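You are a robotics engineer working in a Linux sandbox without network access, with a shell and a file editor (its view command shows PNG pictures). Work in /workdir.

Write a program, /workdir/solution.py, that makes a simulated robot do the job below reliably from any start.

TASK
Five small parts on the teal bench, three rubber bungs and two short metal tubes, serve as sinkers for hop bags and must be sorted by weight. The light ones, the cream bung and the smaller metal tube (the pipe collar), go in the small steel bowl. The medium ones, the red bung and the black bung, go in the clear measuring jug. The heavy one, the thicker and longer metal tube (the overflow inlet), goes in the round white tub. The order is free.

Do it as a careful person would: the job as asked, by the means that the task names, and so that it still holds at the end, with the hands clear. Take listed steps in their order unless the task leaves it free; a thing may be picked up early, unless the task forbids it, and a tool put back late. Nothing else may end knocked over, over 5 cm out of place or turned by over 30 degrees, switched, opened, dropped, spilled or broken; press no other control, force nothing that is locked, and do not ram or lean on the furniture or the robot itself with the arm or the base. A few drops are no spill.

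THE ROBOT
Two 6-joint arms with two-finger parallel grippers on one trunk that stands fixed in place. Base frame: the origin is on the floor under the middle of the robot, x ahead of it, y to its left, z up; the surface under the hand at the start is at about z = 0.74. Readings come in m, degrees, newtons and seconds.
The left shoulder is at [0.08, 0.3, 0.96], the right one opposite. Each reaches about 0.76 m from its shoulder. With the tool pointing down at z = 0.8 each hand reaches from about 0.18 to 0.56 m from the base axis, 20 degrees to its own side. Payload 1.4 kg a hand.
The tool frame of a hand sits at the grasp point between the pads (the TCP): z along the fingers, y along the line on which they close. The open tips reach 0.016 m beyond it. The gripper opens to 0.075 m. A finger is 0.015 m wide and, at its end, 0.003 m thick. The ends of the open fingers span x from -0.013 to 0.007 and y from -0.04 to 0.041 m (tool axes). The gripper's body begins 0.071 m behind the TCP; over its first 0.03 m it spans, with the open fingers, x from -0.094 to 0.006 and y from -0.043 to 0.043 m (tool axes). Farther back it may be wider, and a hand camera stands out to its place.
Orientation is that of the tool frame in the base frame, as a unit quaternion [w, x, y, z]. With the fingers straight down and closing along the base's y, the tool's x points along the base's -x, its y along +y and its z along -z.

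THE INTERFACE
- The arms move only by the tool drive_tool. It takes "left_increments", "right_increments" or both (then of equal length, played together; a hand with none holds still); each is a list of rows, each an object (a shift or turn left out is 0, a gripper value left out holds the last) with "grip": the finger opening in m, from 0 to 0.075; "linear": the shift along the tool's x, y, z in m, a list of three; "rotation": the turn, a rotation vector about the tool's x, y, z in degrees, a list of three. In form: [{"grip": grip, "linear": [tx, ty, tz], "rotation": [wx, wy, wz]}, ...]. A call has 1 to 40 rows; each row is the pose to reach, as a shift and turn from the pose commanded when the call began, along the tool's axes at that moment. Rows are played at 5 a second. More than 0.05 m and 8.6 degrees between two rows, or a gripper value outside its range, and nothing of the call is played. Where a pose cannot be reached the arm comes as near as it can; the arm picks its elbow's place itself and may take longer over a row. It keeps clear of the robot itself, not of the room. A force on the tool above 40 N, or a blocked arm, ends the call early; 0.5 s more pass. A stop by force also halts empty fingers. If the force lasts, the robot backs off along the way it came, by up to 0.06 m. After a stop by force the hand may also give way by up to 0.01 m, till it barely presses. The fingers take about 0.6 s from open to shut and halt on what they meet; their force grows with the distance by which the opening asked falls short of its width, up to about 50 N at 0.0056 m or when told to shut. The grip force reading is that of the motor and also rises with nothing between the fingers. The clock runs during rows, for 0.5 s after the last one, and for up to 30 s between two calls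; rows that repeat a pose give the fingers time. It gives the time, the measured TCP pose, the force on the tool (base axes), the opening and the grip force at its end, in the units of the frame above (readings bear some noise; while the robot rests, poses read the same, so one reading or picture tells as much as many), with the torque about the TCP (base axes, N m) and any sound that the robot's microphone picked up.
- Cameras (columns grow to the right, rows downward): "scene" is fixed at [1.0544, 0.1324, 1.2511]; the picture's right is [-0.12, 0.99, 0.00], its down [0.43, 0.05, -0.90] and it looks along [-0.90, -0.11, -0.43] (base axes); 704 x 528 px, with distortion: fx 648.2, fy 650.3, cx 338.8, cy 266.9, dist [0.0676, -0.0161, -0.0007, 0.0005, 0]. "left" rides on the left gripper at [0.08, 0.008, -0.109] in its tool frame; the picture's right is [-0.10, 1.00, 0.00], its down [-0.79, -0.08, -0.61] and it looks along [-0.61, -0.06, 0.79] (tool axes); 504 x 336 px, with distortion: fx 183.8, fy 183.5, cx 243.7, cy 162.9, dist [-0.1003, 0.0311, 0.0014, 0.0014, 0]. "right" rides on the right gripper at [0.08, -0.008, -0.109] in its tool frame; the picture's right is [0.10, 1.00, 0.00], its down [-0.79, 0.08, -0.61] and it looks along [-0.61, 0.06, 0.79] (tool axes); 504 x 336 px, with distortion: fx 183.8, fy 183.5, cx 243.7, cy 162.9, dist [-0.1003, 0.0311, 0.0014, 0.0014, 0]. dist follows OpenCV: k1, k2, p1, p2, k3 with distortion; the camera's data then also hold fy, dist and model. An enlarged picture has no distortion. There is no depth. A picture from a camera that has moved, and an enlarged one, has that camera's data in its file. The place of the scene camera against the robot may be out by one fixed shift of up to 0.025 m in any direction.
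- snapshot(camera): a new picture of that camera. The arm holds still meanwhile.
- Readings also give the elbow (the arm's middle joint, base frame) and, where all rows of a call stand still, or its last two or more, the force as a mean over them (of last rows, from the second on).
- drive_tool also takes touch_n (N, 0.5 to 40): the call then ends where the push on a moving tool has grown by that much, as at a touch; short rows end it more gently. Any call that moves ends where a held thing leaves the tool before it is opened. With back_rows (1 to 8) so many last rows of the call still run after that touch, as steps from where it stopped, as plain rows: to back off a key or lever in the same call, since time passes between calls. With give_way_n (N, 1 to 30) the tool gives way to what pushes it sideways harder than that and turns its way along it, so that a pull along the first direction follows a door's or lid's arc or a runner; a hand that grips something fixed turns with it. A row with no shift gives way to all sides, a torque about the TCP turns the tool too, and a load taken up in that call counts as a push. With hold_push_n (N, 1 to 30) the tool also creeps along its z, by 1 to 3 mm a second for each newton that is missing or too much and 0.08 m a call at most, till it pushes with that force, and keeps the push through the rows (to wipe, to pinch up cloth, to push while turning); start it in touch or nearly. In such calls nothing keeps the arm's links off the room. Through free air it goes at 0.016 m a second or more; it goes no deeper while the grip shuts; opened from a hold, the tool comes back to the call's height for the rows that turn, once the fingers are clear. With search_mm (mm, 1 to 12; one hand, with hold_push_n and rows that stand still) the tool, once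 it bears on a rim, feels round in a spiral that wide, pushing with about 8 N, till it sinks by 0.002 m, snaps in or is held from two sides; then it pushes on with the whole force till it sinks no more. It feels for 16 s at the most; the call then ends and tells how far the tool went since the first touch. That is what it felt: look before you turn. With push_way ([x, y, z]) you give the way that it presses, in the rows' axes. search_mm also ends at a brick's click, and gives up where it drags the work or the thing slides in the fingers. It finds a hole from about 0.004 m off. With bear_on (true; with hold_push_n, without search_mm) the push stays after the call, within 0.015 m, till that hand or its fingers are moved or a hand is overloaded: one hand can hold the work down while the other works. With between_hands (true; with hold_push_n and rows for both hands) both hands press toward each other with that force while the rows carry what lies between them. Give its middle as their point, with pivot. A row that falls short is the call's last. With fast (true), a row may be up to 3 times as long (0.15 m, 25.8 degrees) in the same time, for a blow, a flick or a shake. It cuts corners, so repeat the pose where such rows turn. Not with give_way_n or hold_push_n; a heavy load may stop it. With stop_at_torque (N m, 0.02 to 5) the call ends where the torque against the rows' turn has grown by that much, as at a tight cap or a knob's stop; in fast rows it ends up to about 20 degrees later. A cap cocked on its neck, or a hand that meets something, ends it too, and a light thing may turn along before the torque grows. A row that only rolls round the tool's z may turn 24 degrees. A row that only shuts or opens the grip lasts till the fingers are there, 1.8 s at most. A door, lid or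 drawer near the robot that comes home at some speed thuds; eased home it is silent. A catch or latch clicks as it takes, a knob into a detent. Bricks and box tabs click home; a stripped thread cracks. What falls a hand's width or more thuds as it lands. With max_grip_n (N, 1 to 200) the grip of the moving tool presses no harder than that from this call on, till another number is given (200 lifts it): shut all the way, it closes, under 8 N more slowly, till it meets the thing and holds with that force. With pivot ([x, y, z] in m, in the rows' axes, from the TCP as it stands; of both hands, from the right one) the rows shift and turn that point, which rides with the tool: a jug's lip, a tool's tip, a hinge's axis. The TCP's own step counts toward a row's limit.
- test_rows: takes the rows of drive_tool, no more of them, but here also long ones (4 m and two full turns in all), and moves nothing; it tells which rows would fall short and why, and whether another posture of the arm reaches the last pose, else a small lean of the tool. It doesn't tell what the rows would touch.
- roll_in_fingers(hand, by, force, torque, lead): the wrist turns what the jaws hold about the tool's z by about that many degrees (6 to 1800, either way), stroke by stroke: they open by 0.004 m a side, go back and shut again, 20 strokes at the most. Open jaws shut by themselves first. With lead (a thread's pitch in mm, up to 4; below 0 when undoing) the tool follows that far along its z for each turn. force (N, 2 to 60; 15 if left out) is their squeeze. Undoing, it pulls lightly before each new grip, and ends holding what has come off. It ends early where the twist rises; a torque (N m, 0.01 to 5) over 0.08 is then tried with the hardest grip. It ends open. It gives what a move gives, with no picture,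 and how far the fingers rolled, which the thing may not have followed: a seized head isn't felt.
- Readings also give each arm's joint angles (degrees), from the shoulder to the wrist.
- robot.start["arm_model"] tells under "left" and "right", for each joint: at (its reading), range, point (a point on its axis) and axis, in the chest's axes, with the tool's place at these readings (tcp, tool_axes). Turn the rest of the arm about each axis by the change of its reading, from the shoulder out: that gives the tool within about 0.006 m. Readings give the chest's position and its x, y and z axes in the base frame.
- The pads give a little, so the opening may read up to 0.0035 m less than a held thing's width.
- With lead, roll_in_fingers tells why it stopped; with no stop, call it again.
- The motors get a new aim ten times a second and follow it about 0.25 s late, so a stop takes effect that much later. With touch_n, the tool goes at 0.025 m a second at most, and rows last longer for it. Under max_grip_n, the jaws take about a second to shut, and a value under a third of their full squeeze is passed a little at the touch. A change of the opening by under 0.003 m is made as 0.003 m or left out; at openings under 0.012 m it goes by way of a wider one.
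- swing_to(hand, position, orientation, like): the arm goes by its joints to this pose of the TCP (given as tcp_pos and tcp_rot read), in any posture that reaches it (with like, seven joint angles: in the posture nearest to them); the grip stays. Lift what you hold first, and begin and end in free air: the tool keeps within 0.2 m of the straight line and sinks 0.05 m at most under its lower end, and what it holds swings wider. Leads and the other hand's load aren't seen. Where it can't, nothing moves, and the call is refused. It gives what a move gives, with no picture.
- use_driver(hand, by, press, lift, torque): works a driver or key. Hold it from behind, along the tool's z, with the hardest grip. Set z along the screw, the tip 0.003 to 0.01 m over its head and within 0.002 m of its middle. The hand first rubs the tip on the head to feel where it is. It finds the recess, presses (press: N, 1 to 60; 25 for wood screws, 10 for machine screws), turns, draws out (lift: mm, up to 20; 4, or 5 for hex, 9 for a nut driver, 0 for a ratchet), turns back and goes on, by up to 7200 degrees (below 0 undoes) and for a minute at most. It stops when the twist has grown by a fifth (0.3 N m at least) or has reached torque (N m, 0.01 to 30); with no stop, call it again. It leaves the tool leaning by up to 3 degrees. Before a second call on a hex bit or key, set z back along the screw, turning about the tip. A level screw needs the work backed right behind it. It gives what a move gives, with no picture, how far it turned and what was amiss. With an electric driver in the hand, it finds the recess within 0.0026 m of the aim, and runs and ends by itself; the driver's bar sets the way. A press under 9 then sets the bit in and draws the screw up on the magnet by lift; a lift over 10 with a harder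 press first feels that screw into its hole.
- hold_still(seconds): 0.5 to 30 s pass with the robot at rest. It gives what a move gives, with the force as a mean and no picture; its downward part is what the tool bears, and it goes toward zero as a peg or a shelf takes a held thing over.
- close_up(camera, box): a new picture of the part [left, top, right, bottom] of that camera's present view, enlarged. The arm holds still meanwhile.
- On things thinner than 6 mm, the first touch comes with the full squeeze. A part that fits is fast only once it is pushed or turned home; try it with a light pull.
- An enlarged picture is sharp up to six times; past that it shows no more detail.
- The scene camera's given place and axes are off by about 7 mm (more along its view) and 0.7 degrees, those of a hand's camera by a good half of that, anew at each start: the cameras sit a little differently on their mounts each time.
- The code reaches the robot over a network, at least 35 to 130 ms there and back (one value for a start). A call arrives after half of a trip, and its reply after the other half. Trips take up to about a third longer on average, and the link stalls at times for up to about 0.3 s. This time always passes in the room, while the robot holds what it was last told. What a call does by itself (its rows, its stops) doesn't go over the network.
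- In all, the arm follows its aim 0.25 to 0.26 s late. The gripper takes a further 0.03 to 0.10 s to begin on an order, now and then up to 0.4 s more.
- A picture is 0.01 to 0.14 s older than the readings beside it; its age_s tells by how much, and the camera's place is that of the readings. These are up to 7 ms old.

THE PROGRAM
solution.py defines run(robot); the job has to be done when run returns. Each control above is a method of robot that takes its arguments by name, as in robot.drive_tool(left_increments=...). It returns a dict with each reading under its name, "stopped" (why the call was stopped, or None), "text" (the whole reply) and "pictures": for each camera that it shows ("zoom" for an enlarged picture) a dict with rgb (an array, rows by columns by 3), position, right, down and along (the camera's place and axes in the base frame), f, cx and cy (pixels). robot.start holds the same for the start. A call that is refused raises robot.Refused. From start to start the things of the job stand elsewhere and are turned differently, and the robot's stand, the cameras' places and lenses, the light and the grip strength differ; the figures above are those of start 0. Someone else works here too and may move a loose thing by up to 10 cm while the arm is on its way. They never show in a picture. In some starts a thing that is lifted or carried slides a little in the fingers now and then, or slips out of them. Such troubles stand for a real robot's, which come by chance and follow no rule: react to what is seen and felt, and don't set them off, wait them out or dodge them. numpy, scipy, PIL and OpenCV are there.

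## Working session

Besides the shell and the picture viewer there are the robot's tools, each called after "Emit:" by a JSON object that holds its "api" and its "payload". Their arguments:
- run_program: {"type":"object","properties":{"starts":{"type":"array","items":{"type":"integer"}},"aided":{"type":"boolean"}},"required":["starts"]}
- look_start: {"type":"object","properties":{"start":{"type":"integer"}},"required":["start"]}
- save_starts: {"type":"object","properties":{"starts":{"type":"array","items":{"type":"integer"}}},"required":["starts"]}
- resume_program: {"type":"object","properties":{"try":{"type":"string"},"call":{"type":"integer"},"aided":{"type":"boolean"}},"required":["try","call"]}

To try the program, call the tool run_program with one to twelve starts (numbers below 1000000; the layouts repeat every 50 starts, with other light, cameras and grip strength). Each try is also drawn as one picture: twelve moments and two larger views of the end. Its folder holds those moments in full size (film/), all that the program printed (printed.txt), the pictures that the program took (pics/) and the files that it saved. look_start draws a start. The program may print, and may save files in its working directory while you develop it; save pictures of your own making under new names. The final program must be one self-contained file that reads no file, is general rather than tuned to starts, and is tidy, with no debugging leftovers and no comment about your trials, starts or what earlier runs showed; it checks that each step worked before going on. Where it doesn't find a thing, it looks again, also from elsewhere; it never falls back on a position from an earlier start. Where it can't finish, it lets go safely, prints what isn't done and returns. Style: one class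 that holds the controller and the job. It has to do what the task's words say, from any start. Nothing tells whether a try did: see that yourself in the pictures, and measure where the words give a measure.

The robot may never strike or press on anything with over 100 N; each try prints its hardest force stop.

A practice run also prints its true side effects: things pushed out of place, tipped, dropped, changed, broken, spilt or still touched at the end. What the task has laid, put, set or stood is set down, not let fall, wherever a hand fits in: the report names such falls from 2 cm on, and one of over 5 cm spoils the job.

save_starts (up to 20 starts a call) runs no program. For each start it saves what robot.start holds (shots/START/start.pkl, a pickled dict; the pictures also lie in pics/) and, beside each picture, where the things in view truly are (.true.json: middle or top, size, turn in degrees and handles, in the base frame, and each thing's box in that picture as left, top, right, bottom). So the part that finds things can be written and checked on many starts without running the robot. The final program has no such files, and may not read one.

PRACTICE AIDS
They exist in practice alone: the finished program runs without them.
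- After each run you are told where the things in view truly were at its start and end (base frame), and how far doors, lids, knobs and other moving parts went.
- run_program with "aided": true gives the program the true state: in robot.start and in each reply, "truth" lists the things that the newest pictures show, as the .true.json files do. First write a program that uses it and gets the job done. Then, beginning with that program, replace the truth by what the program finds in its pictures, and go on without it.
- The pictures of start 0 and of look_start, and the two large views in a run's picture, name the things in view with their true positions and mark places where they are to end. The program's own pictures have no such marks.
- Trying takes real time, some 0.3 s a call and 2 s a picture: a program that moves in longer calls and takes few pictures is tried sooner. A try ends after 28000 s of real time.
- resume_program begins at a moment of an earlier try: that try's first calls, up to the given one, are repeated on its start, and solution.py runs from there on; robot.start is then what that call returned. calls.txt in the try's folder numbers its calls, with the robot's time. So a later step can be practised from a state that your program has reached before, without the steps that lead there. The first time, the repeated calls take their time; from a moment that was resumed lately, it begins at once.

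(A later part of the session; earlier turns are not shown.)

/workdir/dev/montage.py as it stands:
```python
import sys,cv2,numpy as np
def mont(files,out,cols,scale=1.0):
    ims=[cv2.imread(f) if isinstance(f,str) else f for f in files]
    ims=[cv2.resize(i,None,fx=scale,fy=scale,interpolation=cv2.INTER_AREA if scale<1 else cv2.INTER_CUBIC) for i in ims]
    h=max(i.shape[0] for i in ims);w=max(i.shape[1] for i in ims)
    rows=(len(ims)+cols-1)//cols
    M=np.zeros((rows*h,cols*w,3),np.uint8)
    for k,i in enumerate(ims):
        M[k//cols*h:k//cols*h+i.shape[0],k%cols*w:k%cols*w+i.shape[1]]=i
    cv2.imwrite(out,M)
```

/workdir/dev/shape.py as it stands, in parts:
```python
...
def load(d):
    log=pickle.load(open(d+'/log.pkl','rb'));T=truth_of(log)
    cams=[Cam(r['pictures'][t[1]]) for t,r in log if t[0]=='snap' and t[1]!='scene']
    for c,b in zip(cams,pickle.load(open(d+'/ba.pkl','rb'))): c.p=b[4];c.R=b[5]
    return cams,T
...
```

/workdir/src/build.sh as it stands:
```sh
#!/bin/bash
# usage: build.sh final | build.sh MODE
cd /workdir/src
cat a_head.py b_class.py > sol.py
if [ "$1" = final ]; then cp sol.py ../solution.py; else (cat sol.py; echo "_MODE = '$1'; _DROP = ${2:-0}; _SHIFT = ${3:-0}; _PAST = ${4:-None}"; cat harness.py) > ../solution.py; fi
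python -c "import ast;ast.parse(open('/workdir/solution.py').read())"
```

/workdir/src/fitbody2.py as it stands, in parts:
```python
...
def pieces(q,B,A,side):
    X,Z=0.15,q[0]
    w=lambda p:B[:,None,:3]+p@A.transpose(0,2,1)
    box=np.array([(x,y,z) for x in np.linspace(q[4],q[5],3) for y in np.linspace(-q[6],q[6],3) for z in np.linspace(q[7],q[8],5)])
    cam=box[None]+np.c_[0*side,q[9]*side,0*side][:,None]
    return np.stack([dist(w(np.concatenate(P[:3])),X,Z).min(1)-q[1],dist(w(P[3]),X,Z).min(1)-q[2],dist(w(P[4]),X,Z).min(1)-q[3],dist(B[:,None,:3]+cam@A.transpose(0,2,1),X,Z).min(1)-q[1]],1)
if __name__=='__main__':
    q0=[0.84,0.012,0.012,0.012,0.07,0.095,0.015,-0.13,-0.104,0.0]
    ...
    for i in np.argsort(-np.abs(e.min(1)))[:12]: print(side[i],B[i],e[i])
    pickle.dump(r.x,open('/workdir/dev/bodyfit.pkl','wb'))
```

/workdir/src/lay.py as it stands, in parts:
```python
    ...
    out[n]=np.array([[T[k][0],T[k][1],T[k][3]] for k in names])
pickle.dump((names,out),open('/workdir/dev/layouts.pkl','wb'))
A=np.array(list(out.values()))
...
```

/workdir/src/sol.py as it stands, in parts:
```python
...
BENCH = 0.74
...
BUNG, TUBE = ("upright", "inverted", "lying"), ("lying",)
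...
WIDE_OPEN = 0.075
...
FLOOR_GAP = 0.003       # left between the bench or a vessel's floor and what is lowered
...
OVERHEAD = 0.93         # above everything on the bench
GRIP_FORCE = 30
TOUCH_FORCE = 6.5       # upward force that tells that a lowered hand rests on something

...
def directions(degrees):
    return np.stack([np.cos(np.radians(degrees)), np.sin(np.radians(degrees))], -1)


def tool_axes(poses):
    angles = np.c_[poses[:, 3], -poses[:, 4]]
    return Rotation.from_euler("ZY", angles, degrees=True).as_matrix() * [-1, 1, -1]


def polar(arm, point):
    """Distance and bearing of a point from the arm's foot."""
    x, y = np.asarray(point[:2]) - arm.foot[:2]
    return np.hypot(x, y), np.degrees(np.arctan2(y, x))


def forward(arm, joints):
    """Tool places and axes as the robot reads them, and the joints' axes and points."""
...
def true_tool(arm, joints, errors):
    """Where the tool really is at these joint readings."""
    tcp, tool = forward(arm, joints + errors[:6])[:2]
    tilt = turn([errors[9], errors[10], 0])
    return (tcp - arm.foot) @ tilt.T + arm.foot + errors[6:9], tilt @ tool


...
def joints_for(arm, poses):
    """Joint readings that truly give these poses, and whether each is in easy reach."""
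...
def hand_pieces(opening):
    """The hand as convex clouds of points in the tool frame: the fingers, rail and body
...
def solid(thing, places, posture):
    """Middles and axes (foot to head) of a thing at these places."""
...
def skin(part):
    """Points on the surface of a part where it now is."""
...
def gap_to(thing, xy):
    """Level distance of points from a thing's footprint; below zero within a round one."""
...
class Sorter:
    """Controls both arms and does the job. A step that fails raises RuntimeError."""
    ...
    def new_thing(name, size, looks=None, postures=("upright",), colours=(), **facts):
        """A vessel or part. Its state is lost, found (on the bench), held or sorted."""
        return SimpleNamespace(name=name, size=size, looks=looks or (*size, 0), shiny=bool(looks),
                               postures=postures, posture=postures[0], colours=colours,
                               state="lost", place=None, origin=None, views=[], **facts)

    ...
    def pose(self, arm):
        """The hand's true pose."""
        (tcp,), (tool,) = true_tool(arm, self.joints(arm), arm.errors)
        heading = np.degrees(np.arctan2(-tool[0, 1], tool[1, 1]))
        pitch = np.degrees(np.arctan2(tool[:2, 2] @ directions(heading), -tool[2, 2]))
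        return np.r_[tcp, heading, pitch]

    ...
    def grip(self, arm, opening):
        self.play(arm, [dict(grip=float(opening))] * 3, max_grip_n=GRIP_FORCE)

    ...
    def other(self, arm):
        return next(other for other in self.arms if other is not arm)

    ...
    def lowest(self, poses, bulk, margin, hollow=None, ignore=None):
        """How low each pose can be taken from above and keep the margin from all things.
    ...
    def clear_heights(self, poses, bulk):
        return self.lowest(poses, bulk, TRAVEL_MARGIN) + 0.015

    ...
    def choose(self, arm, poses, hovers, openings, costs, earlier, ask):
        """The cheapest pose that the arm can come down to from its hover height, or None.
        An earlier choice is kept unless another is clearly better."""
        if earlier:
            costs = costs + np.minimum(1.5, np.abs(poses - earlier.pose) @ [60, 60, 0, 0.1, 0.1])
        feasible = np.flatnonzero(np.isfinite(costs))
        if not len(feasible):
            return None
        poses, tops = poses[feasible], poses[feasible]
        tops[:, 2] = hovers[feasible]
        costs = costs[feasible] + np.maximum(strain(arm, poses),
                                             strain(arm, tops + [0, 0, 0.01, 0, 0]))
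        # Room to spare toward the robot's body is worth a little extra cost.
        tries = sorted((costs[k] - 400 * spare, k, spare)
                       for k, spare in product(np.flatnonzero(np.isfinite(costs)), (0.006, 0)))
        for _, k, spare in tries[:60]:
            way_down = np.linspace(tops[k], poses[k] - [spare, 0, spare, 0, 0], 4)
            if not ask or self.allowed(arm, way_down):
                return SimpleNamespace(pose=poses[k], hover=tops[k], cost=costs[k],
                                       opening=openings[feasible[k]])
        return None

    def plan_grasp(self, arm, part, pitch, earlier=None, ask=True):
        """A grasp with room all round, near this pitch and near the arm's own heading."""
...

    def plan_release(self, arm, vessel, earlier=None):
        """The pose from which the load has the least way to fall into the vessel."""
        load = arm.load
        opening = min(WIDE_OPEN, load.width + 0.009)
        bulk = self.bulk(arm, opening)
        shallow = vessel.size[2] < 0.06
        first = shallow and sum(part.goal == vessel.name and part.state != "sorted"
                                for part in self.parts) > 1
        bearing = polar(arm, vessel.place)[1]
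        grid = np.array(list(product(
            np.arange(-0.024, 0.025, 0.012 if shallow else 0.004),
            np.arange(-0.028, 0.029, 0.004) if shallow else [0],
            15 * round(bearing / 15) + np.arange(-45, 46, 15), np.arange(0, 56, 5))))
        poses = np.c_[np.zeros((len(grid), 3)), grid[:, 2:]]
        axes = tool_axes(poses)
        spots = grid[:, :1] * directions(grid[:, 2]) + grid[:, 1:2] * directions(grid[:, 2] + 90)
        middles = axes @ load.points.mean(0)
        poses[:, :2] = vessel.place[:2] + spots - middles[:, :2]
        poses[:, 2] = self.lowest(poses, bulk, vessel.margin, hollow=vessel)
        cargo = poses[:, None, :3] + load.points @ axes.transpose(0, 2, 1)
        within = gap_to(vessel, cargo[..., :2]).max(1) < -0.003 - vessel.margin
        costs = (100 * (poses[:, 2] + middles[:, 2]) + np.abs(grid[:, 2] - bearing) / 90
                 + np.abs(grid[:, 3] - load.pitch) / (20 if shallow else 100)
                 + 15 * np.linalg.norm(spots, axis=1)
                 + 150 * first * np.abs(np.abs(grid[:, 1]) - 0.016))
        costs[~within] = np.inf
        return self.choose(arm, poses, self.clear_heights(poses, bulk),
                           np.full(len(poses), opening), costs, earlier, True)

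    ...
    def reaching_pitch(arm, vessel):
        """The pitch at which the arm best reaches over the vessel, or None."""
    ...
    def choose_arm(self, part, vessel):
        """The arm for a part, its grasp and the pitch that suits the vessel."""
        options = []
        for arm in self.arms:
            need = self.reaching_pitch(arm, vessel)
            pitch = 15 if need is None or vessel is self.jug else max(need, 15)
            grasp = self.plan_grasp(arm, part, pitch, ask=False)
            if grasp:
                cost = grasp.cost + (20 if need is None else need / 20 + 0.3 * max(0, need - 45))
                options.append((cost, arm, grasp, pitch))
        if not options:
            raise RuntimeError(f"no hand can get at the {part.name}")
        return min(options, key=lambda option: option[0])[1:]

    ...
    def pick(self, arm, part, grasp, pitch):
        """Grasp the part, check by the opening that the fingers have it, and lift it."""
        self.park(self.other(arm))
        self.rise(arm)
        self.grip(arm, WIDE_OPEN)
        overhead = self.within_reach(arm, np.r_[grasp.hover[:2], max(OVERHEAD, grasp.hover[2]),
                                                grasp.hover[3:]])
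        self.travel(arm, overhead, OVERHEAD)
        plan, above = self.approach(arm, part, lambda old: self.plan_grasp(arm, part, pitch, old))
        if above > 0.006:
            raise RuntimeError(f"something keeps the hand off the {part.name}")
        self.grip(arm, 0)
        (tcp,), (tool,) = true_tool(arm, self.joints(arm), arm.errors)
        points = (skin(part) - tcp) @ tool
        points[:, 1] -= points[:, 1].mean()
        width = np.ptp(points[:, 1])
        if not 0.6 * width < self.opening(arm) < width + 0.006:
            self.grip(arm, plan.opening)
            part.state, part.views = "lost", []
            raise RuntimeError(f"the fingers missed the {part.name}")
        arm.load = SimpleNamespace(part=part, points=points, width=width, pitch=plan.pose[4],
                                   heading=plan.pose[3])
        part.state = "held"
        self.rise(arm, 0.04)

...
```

```bash
cd /workdir/src && export OMP_NUM_THREADS=1 OPENBLAS_NUM_THREADS=1 && nproc && cat > cover3.py <<'E'
"""Synthetic layouts with a fitted model of the robot's own body check."""
from rep import *
import fitbody2 as fb
Q=pickle.load(open('/workdir/dev/bodyfit.pkl','rb'))
names,LAY=pickle.load(open('/workdir/dev/layouts.pkl','rb'));A=np.array(list(LAY.values()))
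ST=pickle.load(open('/workdir/shots/46/start.pkl','rb'))
def allowed(self,arm,poses):
    joints,reached=sol.joints_for(arm,poses)
    if not reached.all(): return False
    self.asked+=1
    p,f=sol.forward(arm,joints)[:2]
    return fb.pieces(Q,p,f,np.full(len(p),arm.side)).min()>0
sol.Sorter.allowed=allowed
def gaps(s,p):
    sk=sol.skin(p)[:,:2];g={}
    for o in s.things:
        if o is not p and o.state=='found': g[o.name]=sol.gap_to(o,sk).min()
    if p is not s.jug:
        h=s.jug.place[:2]+np.outer([0.07,0.08,0.092],sol.directions(s.jugyaw))
        g['handle']=np.linalg.norm(sk[:,None]-h,axis=-1).min()-0.008
    return g
def build(a,rng):
    s=sol.Sorter(NS(start=ST));s.asked=0
    for arm in s.arms: arm.errors=rng.normal(0,1,17)*sol.ERROR_SPREAD*np.r_[[0.7]*6,[0.4]*11]
    for t in s.things: t.state='found';t.place=a[names.index(t.name)]+[0,0,90]
    s.jugyaw=a[6,2];b=np.arange(0,360,5);s.jug.handle=np.maximum(0,np.abs((b-s.jugyaw+180)%360-180)-5)
    return s
def synth(rng,near):
    while True:
        base=A[rng.integers(50),0,:2].copy()
        if near: base[0]=0.31
        a=np.array([A[k,i]-np.r_[A[k,0,:2],0]+np.r_[base+rng.normal(0,0.008,2)*(i>1),0] for i,k in enumerate(rng.integers(50,size=8))])
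        s=build(a,rng)
        if min(min(gaps(s,p).values()) for p in s.things)>MINGAP and a[:,0].min()>0.182: return s
MINGAP=0.012
def trial(s,p):
    v=s.vessels[p.goal];s.asked=0;t=time.process_time()
    try: arm,g,pitch=s.choose_arm(p,v)
    except RuntimeError: return None,None,False
    g=s.plan_grasp(arm,p,pitch)
    alt=g is None and s.plan_grasp(s.other(arm),p,pitch)
    s.cpu=time.process_time()-t
    return arm,g,alt
if __name__=='__main__':
    mode,seed,n=sys.argv[1],int(sys.argv[2]),int(sys.argv[3]);rng=np.random.default_rng(seed);res=[]
    for k in range(n):
        s=build(A[(k+25*seed)%50],rng) if mode=='real' else synth(rng,mode.startswith('near'))
        for p in s.parts:
            if mode.endswith('moved'):
                p0=p.place.copy()
                for _ in range(50):
                    p.place=p0+np.r_[rng.uniform(0.04,0.1)*sol.directions(rng.uniform(0,360)),0]
                    if min(gaps(s,p).values())>0.008 and sol.skin(p)[:,0].min()>max(0.168,s.parts[1].place[0]-0.15): break
                else: p.place=p0
            arm,g,alt=trial(s,p);G=gaps(s,p);o=min(G,key=G.get)
            res.append(dict(k=k,name=p.name,place=p.place.copy(),near=o,gap=G[o],arm=arm and arm.name,cost=g.cost if g else np.inf,pose=g and g.pose,alt=bool(alt),asked=s.asked,cpu=getattr(s,'cpu',0),relay=bool(arm and s.reaching_pitch(arm,s.vessels[p.goal]) is None)))
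            if g: p.state='held'
    pickle.dump(res,open(f'/tmp/c3_{mode}_{seed}.pkl','wb'))
E
cat > cover3sum.py <<'E'
import pickle,glob,sys,numpy as np
np.set_printoptions(suppress=True,precision=3)
for mode in sys.argv[1:]:
    R=[r for f in sorted(glob.glob(f'/tmp/c3_{mode}_[0-9]*.pkl')) for r in pickle.load(open(f,'rb'))]
    print(mode,len(R),'none',sum(np.isinf(r['cost']) for r in R),'alt',sum(r['alt'] for r in R),'cost>5',sum(5<r['cost']<np.inf for r in R),'cost>12',sum(12<r['cost']<np.inf for r in R),'relay',sum(r['relay'] for r in R),'asked max',max(r['asked'] for r in R),'mean %.1f'%np.mean([r['asked'] for r in R]),'cpu %.2f max %.2f'%(np.mean([r['cpu'] for r in R]),max(r['cpu'] for r in R)),'min gap %.3f'%min(r['gap'] for r in R))
    for r in R:
        if r['cost']>12: print('   ',r['k'],r['name'],r['place'],r['near'],round(1000*r['gap']),r['arm'],'%.1f'%r['cost'],r['pose'],'alt' if r['alt'] else '',r['asked'])
E
rm -f /tmp/c3_*; (python cover3.py real 0 25; python cover3.py near 0 60; python cover3.py nearmoved 0 40) & (python cover3.py real 1 25; python cover3.py near 1 60; python cover3.py nearmoved 1 40); wait; python cover3sum.py real near nearmoved
```

```text
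1
real 250 none 1 alt 0 cost>5 0 cost>12 0 relay 0 asked max 4 mean 1.0 cpu 0.39 max 0.92 min gap 0.017
    21 overflow inlet [ 0.3  -0.19  0.  ] white tub 32 right inf None  4
near 600 none 26 alt 7 cost>5 31 cost>12 6 relay 0 asked max 97 mean 2.1 cpu 0.38 max 1.06 min gap 0.013
    5 overflow inlet [ 0.3  -0.24  0.  ] white tub 30 right inf None  4
    15 overflow inlet [ 0.3  -0.14  0.  ] white tub 29 right inf None  8
    19 overflow inlet [ 0.3  -0.19  0.  ] white tub 32 right inf None  4
    21 overflow inlet [ 0.3  -0.14  0.  ] white tub 38 right inf None  8
    22 overflow inlet [ 0.3  -0.19  0.  ] white tub 39 right inf None  4
    24 overflow inlet [ 0.3  -0.19  0.  ] white tub 46 right inf None  4
    28 overflow inlet [ 0.3  -0.14  0.  ] white tub 38 right 12.5 [ 0.296 -0.14   0.76   0.    10.   ]  5
    31 overflow inlet [ 0.3  -0.19  0.  ] white tub 45 right 14.4 [ 0.296 -0.19   0.76   0.    10.   ]  5
    33 overflow inlet [ 0.3  -0.19  0.  ] white tub 42 right 12.4 [ 0.296 -0.19   0.76   0.    10.   ]  7
    34 overflow inlet [ 0.3  -0.24  0.  ] white tub 38 right inf None  4
    36 overflow inlet [ 0.3  -0.14  0.  ] white tub 35 right inf None  8
    37 overflow inlet [ 0.3  -0.14  0.  ] red bung 22 right inf None alt 5
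    38 overflow inlet [ 0.3  -0.24  0.  ] white tub 51 right 14.3 [ 0.296 -0.24   0.76   0.    10.   ]  5
    40 overflow inlet [ 0.3  -0.19  0.  ] red bung 41 right 12.4 [ 0.296 -0.19   0.76   0.    10.   ]  5
    42 red bung [  0.197  -0.018 -70.   ] measuring jug 209 right inf None alt 61
    56 overflow inlet [ 0.3  -0.14  0.  ] white tub 37 right inf None  8
    0 cream bung [ 0.214  0.19  -7.   ] black bung 16 left inf None alt 97
    7 overflow inlet [ 0.3  -0.14  0.  ] white tub 36 right inf None alt 5
    9 overflow inlet [ 0.3  -0.19  0.  ] white tub 37 right inf None  4
    16 overflow inlet [ 0.3  -0.24  0.  ] white tub 22 right inf None  4
    17 overflow inlet [ 0.3  -0.24  0.  ] white tub 38 right inf None  4
    20 red bung [  0.189  -0.124 190.   ] white tub 210 left inf None alt 61
    21 overflow inlet [ 0.3  -0.19  0.  ] white tub 36 right inf None  4
    31 overflow inlet [ 0.3  -0.19  0.  ] white tub 28 right inf None  4
    33 black bung [  0.186   0.065 183.   ] measuring jug 241 left inf None alt 62
    35 overflow inlet [ 0.3  -0.19  0.  ] white tub 47 right 12.4 [ 0.296 -0.19   0.76   0.    10.   ]  7
    39 overflow inlet [ 0.3  -0.19  0.  ] white tub 33 right inf None  4
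    41 overflow inlet [ 0.3  -0.14  0.  ] white tub 36 right inf None  8
    42 overflow inlet [ 0.3  -0.24  0.  ] white tub 38 right inf None  4
    44 overflow inlet [ 0.3  -0.14  0.  ] white tub 42 right inf None alt 5
    45 overflow inlet [ 0.3  -0.19  0.  ] red bung 28 right inf None  4
    55 overflow inlet [ 0.3  -0.19  0.  ] white tub 32 right inf None  4
nearmoved 400 none 2 alt 0 cost>5 17 cost>12 4 relay 0 asked max 10 mean 1.2 cpu 0.38 max 0.88 min gap 0.009
    33 overflow inlet [ 0.292 -0.239  0.   ] white tub 33 right inf None  4
    11 overflow inlet [ 0.3   -0.302  0.   ] white tub 30 right inf None  4
    19 cream bung [  0.429   0.067 -10.   ] measuring jug 23 left 17.1 [   0.431    0.075    0.77  -105.      55.   ]  1
    21 overflow inlet [ 0.281 -0.2    0.   ] white tub 42 right 12.4 [ 0.277 -0.2    0.76   0.    10.   ]  3
    25 overflow inlet [ 0.256 -0.181  0.   ] red bung 16 right 14.8 [ 0.253 -0.181  0.759  0.     0.   ]  1
    37 pipe collar [0.287 0.317 0.   ] steel bowl 23 left 12.2 [ 0.282  0.317  0.76   0.    10.   ]  1
```

```bash
cd /workdir/src && export OMP_NUM_THREADS=1 OPENBLAS_NUM_THREADS=1 && cp b_class.py ../dev/b_class_037.py && cp a_head.py ../dev/a_head_037.py && cat > try_grasp.py <<'E'
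from cover3 import *
from sol import *
def make(ASK,SL,PITCHES):
  def plan_grasp(self, arm, part, pitch, earlier=None, ask=True):
        bearing = polar(arm, part.place)[1]
        (aim,), (axis,) = solid(part, part.place[None], part.posture)
        lying = part.posture == "lying"
        tube = part.postures is TUBE
        if lying:
            turns = np.arange(-720, 720, 15)
            headings = part.place[2] + turns[np.abs((turns+90)%180-90) <= (ASK if tube else 90)]
        else:
            headings = np.arange(-165, 180, 15)
            aim[2] += part.size[2] / 2 * (part.posture == "upright")
        headings = headings[(np.abs(headings - bearing) < 110) & (np.abs(headings) < 170)]
        pitches, slides = np.array(list(product(PITCHES, SL if tube else [0]))).T
        options = []
        for heading, gap in product(headings, (0.013, 0.007)):
            width = min(np.ptp(skin(part)[:, :2] @ directions(heading + 90)), 2*part.size[1]+0.04*abs(np.sin(np.radians(heading-part.place[2]))))
            opening = min(WIDE_OPEN, width + 2 * gap)
            bulk = np.concatenate(hand_pieces(opening))
            poses = np.array([(0, 0, 0, heading, lean) for lean in pitches], float)
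            axes = tool_axes(poses)
            poses[:, :3] = aim + np.outer(slides, axis)*part.size[2] - axes @ [-0.003, 0, -0.005]
            sunk = np.maximum(0, BENCH + FLOOR_GAP - poses[:, 2] - (axes[:, 2] @ bulk.T).min(1))
            poses[:, :3] += axes[:, :, 2] * (sunk / axes[:, 2, 2])[:, None]
            room = sum(self.lowest(poses, bulk, margin, ignore=part) < poses[:, 2] + 1e-4
                       for margin in (0.0005, 0.003, 0.006, 0.010, 0.016))
            askew = np.sin(np.radians(2 * (heading - part.place[2]))) ** 2 * lying
            costs = (np.array([np.inf, 12, 5, 2, 0.7, 0])[room] + 2 * (gap < 0.01) + 8 * askew
                     + np.abs(pitches - pitch) / 30 + 0.2 * np.maximum(0, pitches - 40)
                     + abs(heading - bearing) / 90 + 10*np.abs(slides))
            hovers = np.maximum(poses[:, 2] + 0.05, self.clear_heights(poses, bulk))
            options.append((poses, hovers, np.full(len(poses), opening), costs))
        return self.choose(arm, *map(np.concatenate, zip(*options)), earlier, ask)
  return plan_grasp
P0=[-25,-15,-8,0,10,20,30,38,44,50,55];P1=[-25,-15,-8,0,5,10,15,20,25,30,38,44,50,55]
V={'old':(0,[0],P0),'slide':(0,[0,-.15,.15,-.3,.3],P1),'ask15':(15,[0],P1),'ask30':(30,[0],P1),'both15':(15,[0,-.2,.2],P1),'both30':(30,[0,-.2,.2],P1),'both30p0':(30,[0,-.2,.2],P0),'ask45':(45,[0],P1)}
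rng=np.random.default_rng(5);S=[]
while len(S)<30:
    s=synth(rng,True);p=s.parts[2]
    if gaps(s,p)['white tub']<0.05:
        s.parts[0].state=s.parts[1].state=s.parts[3].state=s.parts[4].state='held';S.append(s)
for k,v in V.items():
    sol.Sorter.plan_grasp=make(*v);C=[];t=time.process_time();N=[]
    for s in S:
        s.asked=0;g=s.plan_grasp(s.arms[1],s.parts[2],15);C.append(g.cost if g else np.inf);N.append(s.asked)
        if k in('both30','ask30') and g: print('     ',s.parts[2].place,round(1000*gaps(s,s.parts[2])['white tub']),g.pose,'%.1f'%g.cost,s.asked)
    C=np.array(C);print(k,'none',np.isinf(C).sum(),'>12',(C>12).sum(),'>7',(C>7).sum(),'median %.1f'%np.median(C),'asked',max(N),'cpu %.2f'%((time.process_time()-t)/len(S)),flush=True)
E
python try_grasp.py
```

```text
old none 14 >12 15 >7 15 median 10.0 asked 5 cpu 0.02
slide none 2 >12 3 >7 6 median 3.3 asked 23 cpu 0.05
ask15 none 3 >12 4 >7 5 median 2.8 asked 23 cpu 0.04
      [ 0.3  -0.24  0.  ] 35 [ 0.295 -0.24   0.76   0.    15.   ] 2.2 1
      [ 0.3  -0.14  0.  ] 47 [  0.296  -0.139   0.76  -15.     10.   ] 4.7 4
      [ 0.3  -0.19  0.  ] 37 [ 0.295 -0.19   0.76   0.    15.   ] 2.3 4
      [ 0.3  -0.19  0.  ] 35 [  0.295  -0.189   0.76  -15.     15.   ] 4.4 1
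      [ 0.3  -0.19  0.  ] 45 [ 0.295 -0.19   0.76   0.    15.   ] 1.0 1
      [ 0.3  -0.14  0.  ] 40 [ 0.295 -0.14   0.76   0.    15.   ] 2.4 1
      [ 0.3  -0.14  0.  ] 31 [  0.295  -0.139   0.76  -15.     15.   ] 4.5 7
      [ 0.3  -0.19  0.  ] 49 [ 0.295 -0.19   0.76   0.    15.   ] 1.0 1
      [ 0.3  -0.14  0.  ] 36 [  0.296  -0.138   0.76  -30.     15.   ] 8.7 23
      [ 0.3  -0.19  0.  ] 25 [  0.296  -0.188   0.76  -30.     15.   ] 18.6 19
      [ 0.3  -0.19  0.  ] 48 [ 0.295 -0.191  0.76  15.    15.   ] 4.1 3
      [ 0.3  -0.19  0.  ] 43 [ 0.295 -0.191  0.76  15.    15.   ] 6.1 2
      [ 0.3  -0.14  0.  ] 46 [ 0.295 -0.14   0.76   0.    15.   ] 1.1 4
      [ 0.3  -0.19  0.  ] 39 [ 0.295 -0.19   0.76   0.    15.   ] 2.3 1
      [ 0.3  -0.24  0.  ] 49 [ 0.295 -0.241  0.76  15.    15.   ] 4.0 3
      [ 0.3  -0.19  0.  ] 39 [  0.296  -0.189   0.76  -15.     10.   ] 7.6 12
      [ 0.3  -0.24  0.  ] 42 [ 0.295 -0.24   0.76   0.    15.   ] 0.9 1
      [ 0.3  -0.19  0.  ] 46 [ 0.295 -0.19   0.76   0.    15.   ] 1.0 1
      [ 0.3  -0.19  0.  ] 42 [  0.295  -0.189   0.76  -15.     15.   ] 3.1 2
      [ 0.3  -0.19  0.  ] 46 [ 0.295 -0.19   0.76   0.    15.   ] 2.3 1
      [ 0.3  -0.24  0.  ] 42 [ 0.297 -0.241  0.759 15.     5.   ] 5.0 3
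      [ 0.3  -0.19  0.  ] 30 [  0.295  -0.189   0.76  -15.     15.   ] 4.4 4
      [ 0.3  -0.19  0.  ] 27 [  0.296  -0.188   0.76  -30.     15.   ] 11.6 19
      [ 0.3  -0.14  0.  ] 45 [ 0.296 -0.14   0.76   0.    10.   ] 2.5 2
      [ 0.3  -0.24  0.  ] 48 [  0.296  -0.239   0.76  -15.     10.   ] 3.2 4
      [ 0.3  -0.19  0.  ] 34 [ 0.295 -0.19   0.76   0.    15.   ] 2.3 1
      [ 0.3  -0.14  0.  ] 49 [ 0.295 -0.14   0.76   0.    15.   ] 2.4 1
      [ 0.3  -0.14  0.  ] 38 [ 0.295 -0.14   0.76   0.    15.   ] 2.4 1
      [ 0.3  -0.14  0.  ] 28 [  0.296  -0.138   0.76  -30.     15.   ] 18.7 23
      [ 0.3  -0.24  0.  ] 33 [ 0.295 -0.24   0.76   0.    15.   ] 2.2 1
ask30 none 0 >12 2 >7 5 median 2.8 asked 23 cpu 0.06
both15 none 1 >12 2 >7 3 median 3.1 asked 34 cpu 0.09
      [ 0.3  -0.24  0.  ] 35 [ 0.295 -0.24   0.76   0.    15.   ] 2.2 1
      [ 0.3  -0.14  0.  ] 47 [  0.296  -0.139   0.76  -15.     10.   ] 4.7 5
      [ 0.3  -0.19  0.  ] 37 [ 0.295 -0.19   0.76   0.    15.   ] 2.3 5
      [ 0.3  -0.19  0.  ] 35 [  0.295  -0.189   0.76  -15.     15.   ] 4.4 1
      [ 0.3  -0.19  0.  ] 45 [ 0.295 -0.19   0.76   0.    15.   ] 1.0 1
      [ 0.3  -0.14  0.  ] 40 [ 0.295 -0.14   0.76   0.    15.   ] 2.4 1
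      [ 0.3  -0.14  0.  ] 31 [  0.295  -0.139   0.76  -15.     15.   ] 4.5 8
      [ 0.3  -0.19  0.  ] 49 [ 0.295 -0.19   0.76   0.    15.   ] 1.0 1
      [ 0.3  -0.14  0.  ] 36 [  0.31   -0.139   0.76  -15.     20.   ] 6.7 24
      [ 0.3  -0.19  0.  ] 25 [  0.309  -0.187   0.76  -30.     25.   ] 9.6 20
      [ 0.3  -0.19  0.  ] 48 [ 0.295 -0.191  0.76  15.    15.   ] 4.1 3
      [ 0.3  -0.19  0.  ] 43 [ 0.295 -0.191  0.76  15.    15.   ] 6.1 2
      [ 0.3  -0.14  0.  ] 46 [ 0.309 -0.14   0.76   0.    20.   ] 3.2 4
      [ 0.3  -0.19  0.  ] 39 [ 0.295 -0.19   0.76   0.    15.   ] 2.3 1
      [ 0.3  -0.24  0.  ] 49 [ 0.295 -0.241  0.76  15.    15.   ] 4.0 3
      [ 0.3  -0.19  0.  ] 39 [  0.31   -0.189   0.76  -15.     15.   ] 6.4 10
      [ 0.3  -0.24  0.  ] 42 [ 0.295 -0.24   0.76   0.    15.   ] 0.9 1
      [ 0.3  -0.19  0.  ] 46 [ 0.295 -0.19   0.76   0.    15.   ] 1.0 1
      [ 0.3  -0.19  0.  ] 42 [  0.295  -0.189   0.76  -15.     15.   ] 3.1 2
      [ 0.3  -0.19  0.  ] 46 [ 0.295 -0.19   0.76   0.    15.   ] 2.3 1
      [ 0.3  -0.24  0.  ] 42 [ 0.297 -0.241  0.759 15.     5.   ] 5.0 3
      [ 0.3  -0.19  0.  ] 30 [  0.295  -0.189   0.76  -15.     15.   ] 4.4 5
      [ 0.3  -0.19  0.  ] 27 [  0.309  -0.187   0.76  -30.     25.   ] 9.6 28
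      [ 0.3  -0.14  0.  ] 45 [ 0.296 -0.14   0.76   0.    10.   ] 2.5 2
      [ 0.3  -0.24  0.  ] 48 [ 0.309 -0.24   0.76   0.    20.   ] 3.0 4
      [ 0.3  -0.19  0.  ] 34 [ 0.295 -0.19   0.76   0.    15.   ] 2.3 1
      [ 0.3  -0.14  0.  ] 49 [ 0.295 -0.14   0.76   0.    15.   ] 2.4 1
      [ 0.3  -0.14  0.  ] 38 [ 0.295 -0.14   0.76   0.    15.   ] 2.4 1
      [ 0.3  -0.14  0.  ] 28 [  0.31   -0.139   0.76  -15.     20.   ] 9.7 31
      [ 0.3  -0.24  0.  ] 33 [ 0.295 -0.24   0.76   0.    15.   ] 2.2 1
both30 none 0 >12 0 >7 3 median 3.1 asked 31 cpu 0.15
both30p0 none 0 >12 2 >7 5 median 4.5 asked 21 cpu 0.12
ask45 none 0 >12 0 >7 5 median 2.8 asked 16 cpu 0.09
```

```bash
cd /workdir/src && export OMP_NUM_THREADS=1 OPENBLAS_NUM_THREADS=1 && python - <<'E'
s=open('b_class.py').read()
old=s[s.index("    def plan_grasp("):s.index("    def plan_release(")]
new='''    def plan_grasp(self, arm, part, pitch, earlier=None, ask=True):
        """A grasp with room all round, near this pitch and near the arm's own heading.
        Where room is short, a tube may be taken off its middle or a little askew."""
        bearing = polar(arm, part.place)[1]
        (aim,), (axis,) = solid(part, part.place[None], part.posture)
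        aim[2] += part.size[2] / 2 * (part.posture == "upright")
        lying, tube = part.posture == "lying", part.postures is TUBE
        headings = lying * part.place[2] % 15 + np.arange(-180, 180, 15)
        headings = headings[(np.abs(headings - bearing) < 110) & (np.abs(headings) < 170)]
        pitches, slides = np.transpose(list(product(PITCHES, (0, -0.2, 0.2) if tube else (0,))))
        options = []
        for heading, gap in product(headings, (0.013, 0.007)):
            along, across = lying * np.abs(directions(heading - part.place[2]))
            if tube and across > 0.6:
                continue
            width = min(np.ptp(skin(part)[:, :2] @ directions(heading + 90)),
                        2 * part.size[1] + 0.04 * across)
            opening = min(WIDE_OPEN, width + 2 * gap)
            bulk = np.concatenate(hand_pieces(opening))
            poses = np.array([(0, 0, 0, heading, lean) for lean in pitches], float)
            axes = tool_axes(poses)
            poses[:, :3] = aim + np.outer(slides, part.size[2] * axis) + axes @ [0.003, 0, 0.005]
            sunk = np.maximum(0, BENCH + FLOOR_GAP - poses[:, 2] - (axes[:, 2] @ bulk.T).min(1))
            poses[:, :3] += axes[:, :, 2] * (sunk / axes[:, 2, 2])[:, None]
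            room = sum(self.lowest(poses, bulk, margin, ignore=part) < poses[:, 2] + 1e-4
                       for margin in (0.0005, 0.003, 0.006, 0.010, 0.016))
            costs = (np.array([np.inf, 12, 5, 2, 0.7, 0])[room] + 2 * (gap < 0.01)
                     + 32 * (along * across) ** 2 + 10 * np.abs(slides)
                     + np.abs(pitches - pitch) / 30 + 0.2 * np.maximum(0, pitches - 40)
                     + abs(heading - bearing) / 90)
            hovers = np.maximum(poses[:, 2] + 0.05, self.clear_heights(poses, bulk))
            options.append((poses, hovers, np.full(len(poses), opening), costs))
        grasp = self.choose(arm, *map(np.concatenate, zip(*options)), earlier, ask)
        if ask and not grasp:
            part.cramped = arm
        return grasp

'''
s=s.replace(old,new)
s=s.replace('''                               state="lost", place=None, origin=None, views=[], **facts)''','''                               state="lost", place=None, origin=None, views=[], cramped=None,
                               **facts)''')
s=s.replace('''        """A vessel or part. Its state is lost, found (on the bench), held or sorted."""''','''        """A vessel or part. Its state is lost, found (on the bench), held or sorted.
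        cramped: the arm that last found no room to grasp it."""''')
s=s.replace('''                options.append((cost, arm, grasp, pitch))''','''                options.append((cost + 50 * (arm is part.cramped), arm, grasp, pitch))''')
s=s.replace("tries[:60]","tries[:100]")
s=s.replace('''        self.grip(arm, 0)
        (tcp,), (tool,) = true_tool(arm, self.joints(arm), arm.errors)
''','''        self.grip(arm, 0)
        if part.postures is TUBE:  # The fingers have turned it into line with them.
            part.place[2] = plan.pose[3]
        (tcp,), (tool,) = true_tool(arm, self.joints(arm), arm.errors)
''')
open('b_class.py','w').write(s)
h=open('a_head.py').read()
h=h.replace('''GRIP_FORCE = 30
''','''PITCHES = (-25, -15, -8, 0, 5, 10, 15, 20, 25, 30, 38, 44, 50, 55)
GRIP_FORCE = 30
''')
open('a_head.py','w').write(h)
E
./build.sh work 0 0; awk 'length>99' sol.py; rm -f /tmp/c3_*; time (python cover3.py near 0 60; python cover3.py near 1 60); python cover3sum.py near
```

```text
near 600 none 4 alt 4 cost>5 21 cost>12 2 relay 0 asked max 146 mean 3.0 cpu 0.71 max 1.37 min gap 0.013
    36 overflow inlet [ 0.3  -0.14  0.  ] white tub 35 right 14.7 [ 0.281 -0.14   0.759  0.     5.   ]  70
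    37 overflow inlet [ 0.3  -0.14  0.  ] red bung 22 right 16.9 [  0.282  -0.139   0.759 -15.      5.   ]  53
    42 red bung [  0.197  -0.018 -70.   ] measuring jug 209 right inf None alt 101
    0 cream bung [ 0.214  0.19  -7.   ] black bung 16 left inf None alt 146
    20 red bung [  0.189  -0.124 190.   ] white tub 210 left inf None alt 77
    33 black bung [  0.186   0.065 183.   ] measuring jug 241 left inf None alt 90
real	7m10.978s
user	7m8.443s
sys	0m0.697s
```

```bash
cd /workdir/src && export OMP_NUM_THREADS=1 OPENBLAS_NUM_THREADS=1 && cat > dbg3.py <<'E'
from cover3 import *
for seed,want in ((0,{42:4}),(1,{0:0,20:4,33:3})):
    rng=np.random.default_rng(seed)
    for k in range(max(want)+1):
        s=synth(rng,True)
        if k not in want: continue
        i=want[k];p=s.parts[i]
        for q in s.parts[:i]: q.state='held'
        arm,g,pitch=s.choose_arm(p,s.vessels[p.goal])
        print(k,p.name,p.place,arm.name,g.pose,g.cost,np.degrees(arm.errors[:6]),arm.errors[6:9])
        seen=[]
        def al(a,poses):
            j,r=sol.joints_for(a,poses)
            if not r.all(): seen.append((poses[-1],'reach'));return False
            pp,f=sol.forward(a,j)[:2];e=fb.pieces(Q,pp,f,np.full(len(pp),a.side)).min(0);seen.append((poses[-1],e));return e.min()>0
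        s.allowed=al;s.plan_grasp(arm,p,pitch)
        seen=[x for x in seen if not isinstance(x[1],str)]
        for x in sorted(seen,key=lambda x:-x[1].min())[:6]: print('    ',*x)
E
python dbg3.py
```

```text
42 red bung [  0.197  -0.018 -70.   ] right [ 0.195 -0.019  0.763 15.     0.   ] 1.0443876751029206 [-0.794  0.476 -0.538 -2.91   2.803 -5.261] [ 0.006  0.004 -0.007]
     [ 0.194 -0.018  0.763  0.     0.   ] [-0.     0.029  0.122  0.028]
     [ 0.194 -0.018  0.763  0.     0.   ] [-0.     0.029  0.122  0.028]
     [ 0.194 -0.018  0.763  0.    -8.   ] [-0.003  0.04   0.132  0.036]
     [ 0.194 -0.018  0.763  0.    -8.   ] [-0.003  0.04   0.132  0.036]
     [ 0.195 -0.018  0.763  0.     5.   ] [-0.003  0.022  0.117  0.021]
     [  0.193  -0.018   0.764   0.    -15.   ] [-0.005  0.049  0.141  0.041]
0 cream bung [ 0.214  0.19  -7.   ] left [  0.213   0.192   0.763 -45.      5.   ] 2.440250530581989 [-0.193  0.906  0.705 -7.591 -5.289 -0.489] [-0.003  0.001  0.001]
     [  0.212   0.194   0.764 -60.    -15.   ] [-0.002  0.05   0.112  0.066]
     [  0.204   0.188   0.759  30.    -25.   ] [-0.002  0.071  0.156  0.051]
     [  0.212   0.192   0.763 -45.      0.   ] [-0.004  0.048  0.125  0.036]
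     [  0.212   0.192   0.763 -45.      0.   ] [-0.004  0.048  0.125  0.036]
     [  0.213   0.193   0.763 -60.     -8.   ] [-0.006  0.045  0.11   0.055]
     [  0.213   0.193   0.763 -60.     -8.   ] [-0.006  0.045  0.11   0.055]
20 red bung [  0.189  -0.124 190.   ] left [ 0.186 -0.124  0.763  0.     0.   ] 1.3109913696821498 [-1.12  -0.889 -1.105 -2.673 -0.673  3.22 ] [ 0.004  0.002 -0.001]
     [ 0.186 -0.124  0.763  0.     0.   ] [-0.003  0.023  0.098  0.005]
     [ 0.186 -0.124  0.763  0.     0.   ] [-0.003  0.023  0.098  0.005]
     [ 0.186 -0.124  0.763  0.    -8.   ] [-0.005  0.033  0.108  0.011]
     [ 0.186 -0.124  0.763  0.    -8.   ] [-0.005  0.033  0.108  0.011]
     [  0.185  -0.124   0.764   0.    -15.   ] [-0.007  0.042  0.118  0.016]
     [  0.185  -0.124   0.764   0.    -15.   ] [-0.007  0.042  0.118  0.016]
33 black bung [  0.186   0.065 183.   ] left [0.183 0.065 0.763 0.    0.   ] 1.185945356561371 [ 1.354 -0.164 -0.878  0.594  6.615  1.988] [ 0.006 -0.008 -0.001]
     [0.183 0.065 0.763 0.    0.   ] [-0.004  0.025  0.115  0.022]
     [0.183 0.065 0.763 0.    0.   ] [-0.004  0.025  0.115  0.022]
     [0.184 0.065 0.763 0.    5.   ] [-0.005  0.018  0.11   0.017]
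     [0.184 0.065 0.763 0.    5.   ] [-0.005  0.018  0.11   0.017]
     [ 0.183  0.065  0.763  0.    -8.   ] [-0.005  0.036  0.125  0.028]
     [ 0.183  0.065  0.763  0.    -8.   ] [-0.005  0.036  0.125  0.028]
```

Emit:
{"api": "run_program", "payload": {"starts": [46,96,146,196], "aided": true}}

```text
start 46: the program ran to its end; ended at 360 s after 298 calls; force stops 0; side effects: none; picture: runs/041_start46/film.png
truly, at the start (base frame, m): pipe collar middle [0.31, 0.22, 0.749], turned -90.0 degrees; weighing bowl middle [0.499, 0.373, 0.763], turned -86.0 degrees; rubber bung middle [0.206, 0.167, 0.754], turned 160.0 degrees; rubber bung middle [0.397, -0.015, 0.754], turned -81.0 degrees; measuring jug middle [0.522, 0.088, 0.812], turned 80.0 degrees; rubber bung middle [0.243, 0.077, 0.754], turned 50.0 degrees; overflow inlet middle [0.3, -0.19, 0.753], turned -90.0 degrees; grist tub middle [0.441, -0.236, 0.783], turned 8.0 degrees; yeast glass middle [0.595, -0.36, 0.79], turned -90.0 degrees; lid middle [0.625, -0.16, 0.829], turned -83.0 degrees; teaspoon middle [0.47, -0.52, 0.747], turned -85.0 degrees; grain scoop middle [0.665, 0.08, 0.761], turned -87.0 degrees; grain bowl middle [0.779, 0.351, 0.79], turned -75.0 degrees; beer bottle middle [0.78, -0.43, 0.853], turned -67.0 degrees; lid middle [0.55, -0.69, 0.859], turned -102.0 degrees; malt jar middle [0.55, -0.69, 0.801], turned -102.0 degrees
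truly, at the end (base frame, m): pipe collar middle [0.494, 0.389, 0.756], turned -75.0 degrees; weighing bowl middle [0.499, 0.373, 0.763], turned -86.0 degrees; rubber bung middle [0.503, 0.361, 0.761], turned 175.0 degrees; measuring jug middle [0.525, 0.086, 0.812], turned 80.0 degrees; overflow inlet middle [0.433, -0.239, 0.757], turned -76.0 degrees; grist tub middle [0.441, -0.236, 0.783], turned 8.0 degrees; teaspoon middle [0.47, -0.52, 0.747], turned -85.0 degrees; yeast glass middle [0.595, -0.36, 0.79], turned -90.0 degrees; lid middle [0.55, -0.69, 0.859], turned -102.0 degrees; malt jar middle [0.55, -0.69, 0.801], turned -102.0 degrees; crown cap middle [0.64, -0.49, 0.743], turned -90.0 degrees; crown cap middle [0.64, -0.55, 0.743], turned -90.0 degrees
truly, parts that move: kitchen scale tare button slides from 0 (shut) to 2 (open) mm: -0 at the start, -0 to -0 on the way, -0 at the end; dial turns from 0 (shut) to 355 (open) degrees: 0 at the start, 0 to 0 on the way, 0 at the end
calls 299 clock 360.1 cpu 71

start 96: the program ran to its end; ended at 348 s after 296 calls; force stops 0; side effects: none; picture: runs/041_start96/film.png
truly, at the start (base frame, m): pipe collar middle [0.31, 0.22, 0.749], turned -90.0 degrees; weighing bowl middle [0.499, 0.373, 0.763], turned -86.0 degrees; rubber bung middle [0.206, 0.167, 0.754], turned 160.0 degrees; rubber bung middle [0.397, -0.015, 0.754], turned -81.0 degrees; measuring jug middle [0.522, 0.088, 0.812], turned 80.0 degrees; rubber bung middle [0.243, 0.077, 0.754], turned 50.0 degrees; overflow inlet middle [0.3, -0.19, 0.753], turned -90.0 degrees; grist tub middle [0.441, -0.236, 0.783], turned 8.0 degrees; yeast glass middle [0.595, -0.36, 0.79], turned -90.0 degrees;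 lid middle [0.625, -0.16, 0.829], turned -83.0 degrees; teaspoon middle [0.47, -0.52, 0.747], turned -85.0 degrees; grain scoop middle [0.665, 0.08, 0.761], turned -87.0 degrees; crown cap middle [0.64, -0.55, 0.743], turned -90.0 degrees; grain bowl middle [0.779, 0.351, 0.79], turned -75.0 degrees; beer bottle middle [0.78, -0.43, 0.853], turned -67.0 degrees; lid middle [0.55, -0.69, 0.859], turned -102.0 degrees
truly, at the end (base frame, m): pipe collar middle [0.493, 0.393, 0.756], turned -76.0 degrees; weighing bowl middle [0.499, 0.373, 0.763], turned -86.0 degrees; rubber bung middle [0.502, 0.36, 0.761], turned 174.0 degrees; measuring jug middle [0.524, 0.087, 0.812], turned 80.0 degrees; overflow inlet middle [0.439, -0.238, 0.757], turned -76.0 degrees; grist tub middle [0.441, -0.236, 0.783], turned 8.0 degrees; teaspoon middle [0.47, -0.52, 0.747], turned -85.0 degrees; yeast glass middle [0.595, -0.36, 0.79], turned -90.0 degrees; lid middle [0.55, -0.69, 0.859], turned -102.0 degrees; malt jar middle [0.55, -0.69, 0.801], turned -102.0 degrees; crown cap middle [0.64, -0.49, 0.743], turned -90.0 degrees; crown cap middle [0.64, -0.55, 0.743], turned -90.0 degrees; lid middle [0.625, -0.16, 0.829], turned -83.0 degrees
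truly, parts that move: kitchen scale tare button slides from 0 (shut) to 2 (open) mm: -0 at the start, -0 to -0 on the way, -0 at the end; capper bell slides from 0 (shut) to 32 (open) mm: 0 at the start, 0 to 0 on the way, 0 at the end; dial turns from 0 (shut) to 355 (open) degrees: 0 at the start, 0 to 0 on the way, 0 at the end
calls 297 clock 348.4 cpu 71

start 146: the program ran to its end; ended at 356 s after 307 calls; force stops 0; side effects: none; picture: runs/041_start146/film.png
truly, at the start (base frame, m): pipe collar middle [0.31, 0.22, 0.749], turned -90.0 degrees; weighing bowl middle [0.499, 0.373, 0.763], turned -86.0 degrees; rubber bung middle [0.206, 0.167, 0.754], turned 160.0 degrees; rubber bung middle [0.397, -0.015, 0.754], turned -81.0 degrees; measuring jug middle [0.522, 0.088, 0.812], turned 80.0 degrees; rubber bung middle [0.243, 0.077, 0.754], turned 50.0 degrees; overflow inlet middle [0.3, -0.19, 0.753], turned -90.0 degrees; grist tub middle [0.441, -0.236, 0.783], turned 8.0 degrees; yeast glass middle [0.595, -0.36, 0.79], turned -90.0 degrees; lid middle [0.625, -0.16, 0.829], turned -83.0 degrees; hop jar middle [0.625, -0.16, 0.786], turned -83.0 degrees; teaspoon middle [0.47, -0.52, 0.747], turned -85.0 degrees; grain scoop middle [0.665, 0.08, 0.761], turned -87.0 degrees; grain bowl middle [0.779, 0.351, 0.79], turned -75.0 degrees; beer bottle middle [0.78, -0.43, 0.853], turned -67.0 degrees; lid middle [0.55, -0.69, 0.859], turned -102.0 degrees
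truly, at the end (base frame, m): pipe collar middle [0.495, 0.385, 0.756], turned 106.0 degrees; weighing bowl middle [0.499, 0.373, 0.763], turned -86.0 degrees; rubber bung middle [0.5, 0.361, 0.761], turned -171.0 degrees; measuring jug middle [0.525, 0.087, 0.812], turned 81.0 degrees; overflow inlet middle [0.434, -0.239, 0.757], turned -75.0 degrees; grist tub middle [0.441, -0.236, 0.783], turned 8.0 degrees; teaspoon middle [0.47, -0.52, 0.747], turned -85.0 degrees; yeast glass middle [0.595, -0.36, 0.79], turned -90.0 degrees; lid middle [0.55, -0.69, 0.859], turned -102.0 degrees; malt jar middle [0.55, -0.69, 0.801], turned -102.0 degrees; crown cap middle [0.64, -0.49, 0.743], turned -90.0 degrees; crown cap middle [0.64, -0.55, 0.743], turned -90.0 degrees; lid middle [0.625, -0.16, 0.829], turned -83.0 degrees
truly, parts that move: kitchen scale tare button slides from 0 (shut) to 2 (open) mm: -0 at the start, -0 to -0 on the way, -0 at the end; dial turns from 0 (shut) to 355 (open) degrees: 0 at the start, 0 to 0 on the way, 0 at the end
calls 308 clock 355.9 cpu 73

start 196: the program ran to its end; ended at 346 s after 309 calls; force stops 0; side effects: none; picture: runs/041_start196/film.png
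truly, at the start (base frame, m): pipe collar middle [0.31, 0.22, 0.749], turned -90.0 degrees; weighing bowl middle [0.499, 0.373, 0.763], turned -86.0 degrees; rubber bung middle [0.206, 0.167, 0.754], turned 160.0 degrees; rubber bung middle [0.397, -0.015, 0.754], turned -81.0 degrees; measuring jug middle [0.522, 0.088, 0.812], turned 80.0 degrees; rubber bung middle [0.243, 0.077, 0.754], turned 50.0 degrees; overflow inlet middle [0.3, -0.19, 0.753], turned -90.0 degrees; grist tub middle [0.441, -0.236, 0.783], turned 8.0 degrees; yeast glass middle [0.595, -0.36, 0.79], turned -90.0 degrees; lid middle [0.625, -0.16, 0.829], turned -83.0 degrees; hop jar middle [0.625, -0.16, 0.786], turned -83.0 degrees; teaspoon middle [0.47, -0.52, 0.747], turned -85.0 degrees; grain scoop middle [0.665, 0.08, 0.761], turned -87.0 degrees; grain bowl middle [0.779, 0.351, 0.79], turned -75.0 degrees; beer bottle middle [0.78, -0.43, 0.853], turned -67.0 degrees; lid middle [0.55, -0.69, 0.859], turned -102.0 degrees
truly, at the end (base frame, m): pipe collar middle [0.503, 0.355, 0.756], turned -72.0 degrees; weighing bowl middle [0.499, 0.373, 0.763], turned -86.0 degrees; rubber bung middle [0.495, 0.39, 0.761], turned 175.0 degrees; measuring jug middle [0.525, 0.086, 0.812], turned 80.0 degrees; overflow inlet middle [0.445, -0.237, 0.757], turned -75.0 degrees; grist tub middle [0.441, -0.236, 0.783], turned 8.0 degrees; teaspoon middle [0.47, -0.52, 0.747], turned -85.0 degrees; yeast glass middle [0.595, -0.36, 0.79], turned -90.0 degrees; lid middle [0.55, -0.69, 0.859], turned -102.0 degrees; malt jar middle [0.55, -0.69, 0.801], turned -102.0 degrees; crown cap middle [0.64, -0.49, 0.743], turned -90.0 degrees; crown cap middle [0.64, -0.55, 0.743], turned -90.0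 degrees; lid middle [0.625, -0.16, 0.829], turned -83.0 degrees
truly, parts that move: kitchen scale tare button slides from 0 (shut) to 2 (open) mm: -0 at the start, -0 to -0 on the way, -0 at the end; capper bell slides from 0 (shut) to 32 (open) mm: 0 at the start, 0 to 0 on the way, 0 at the end
calls 310 clock 346.0 cpu 66
```

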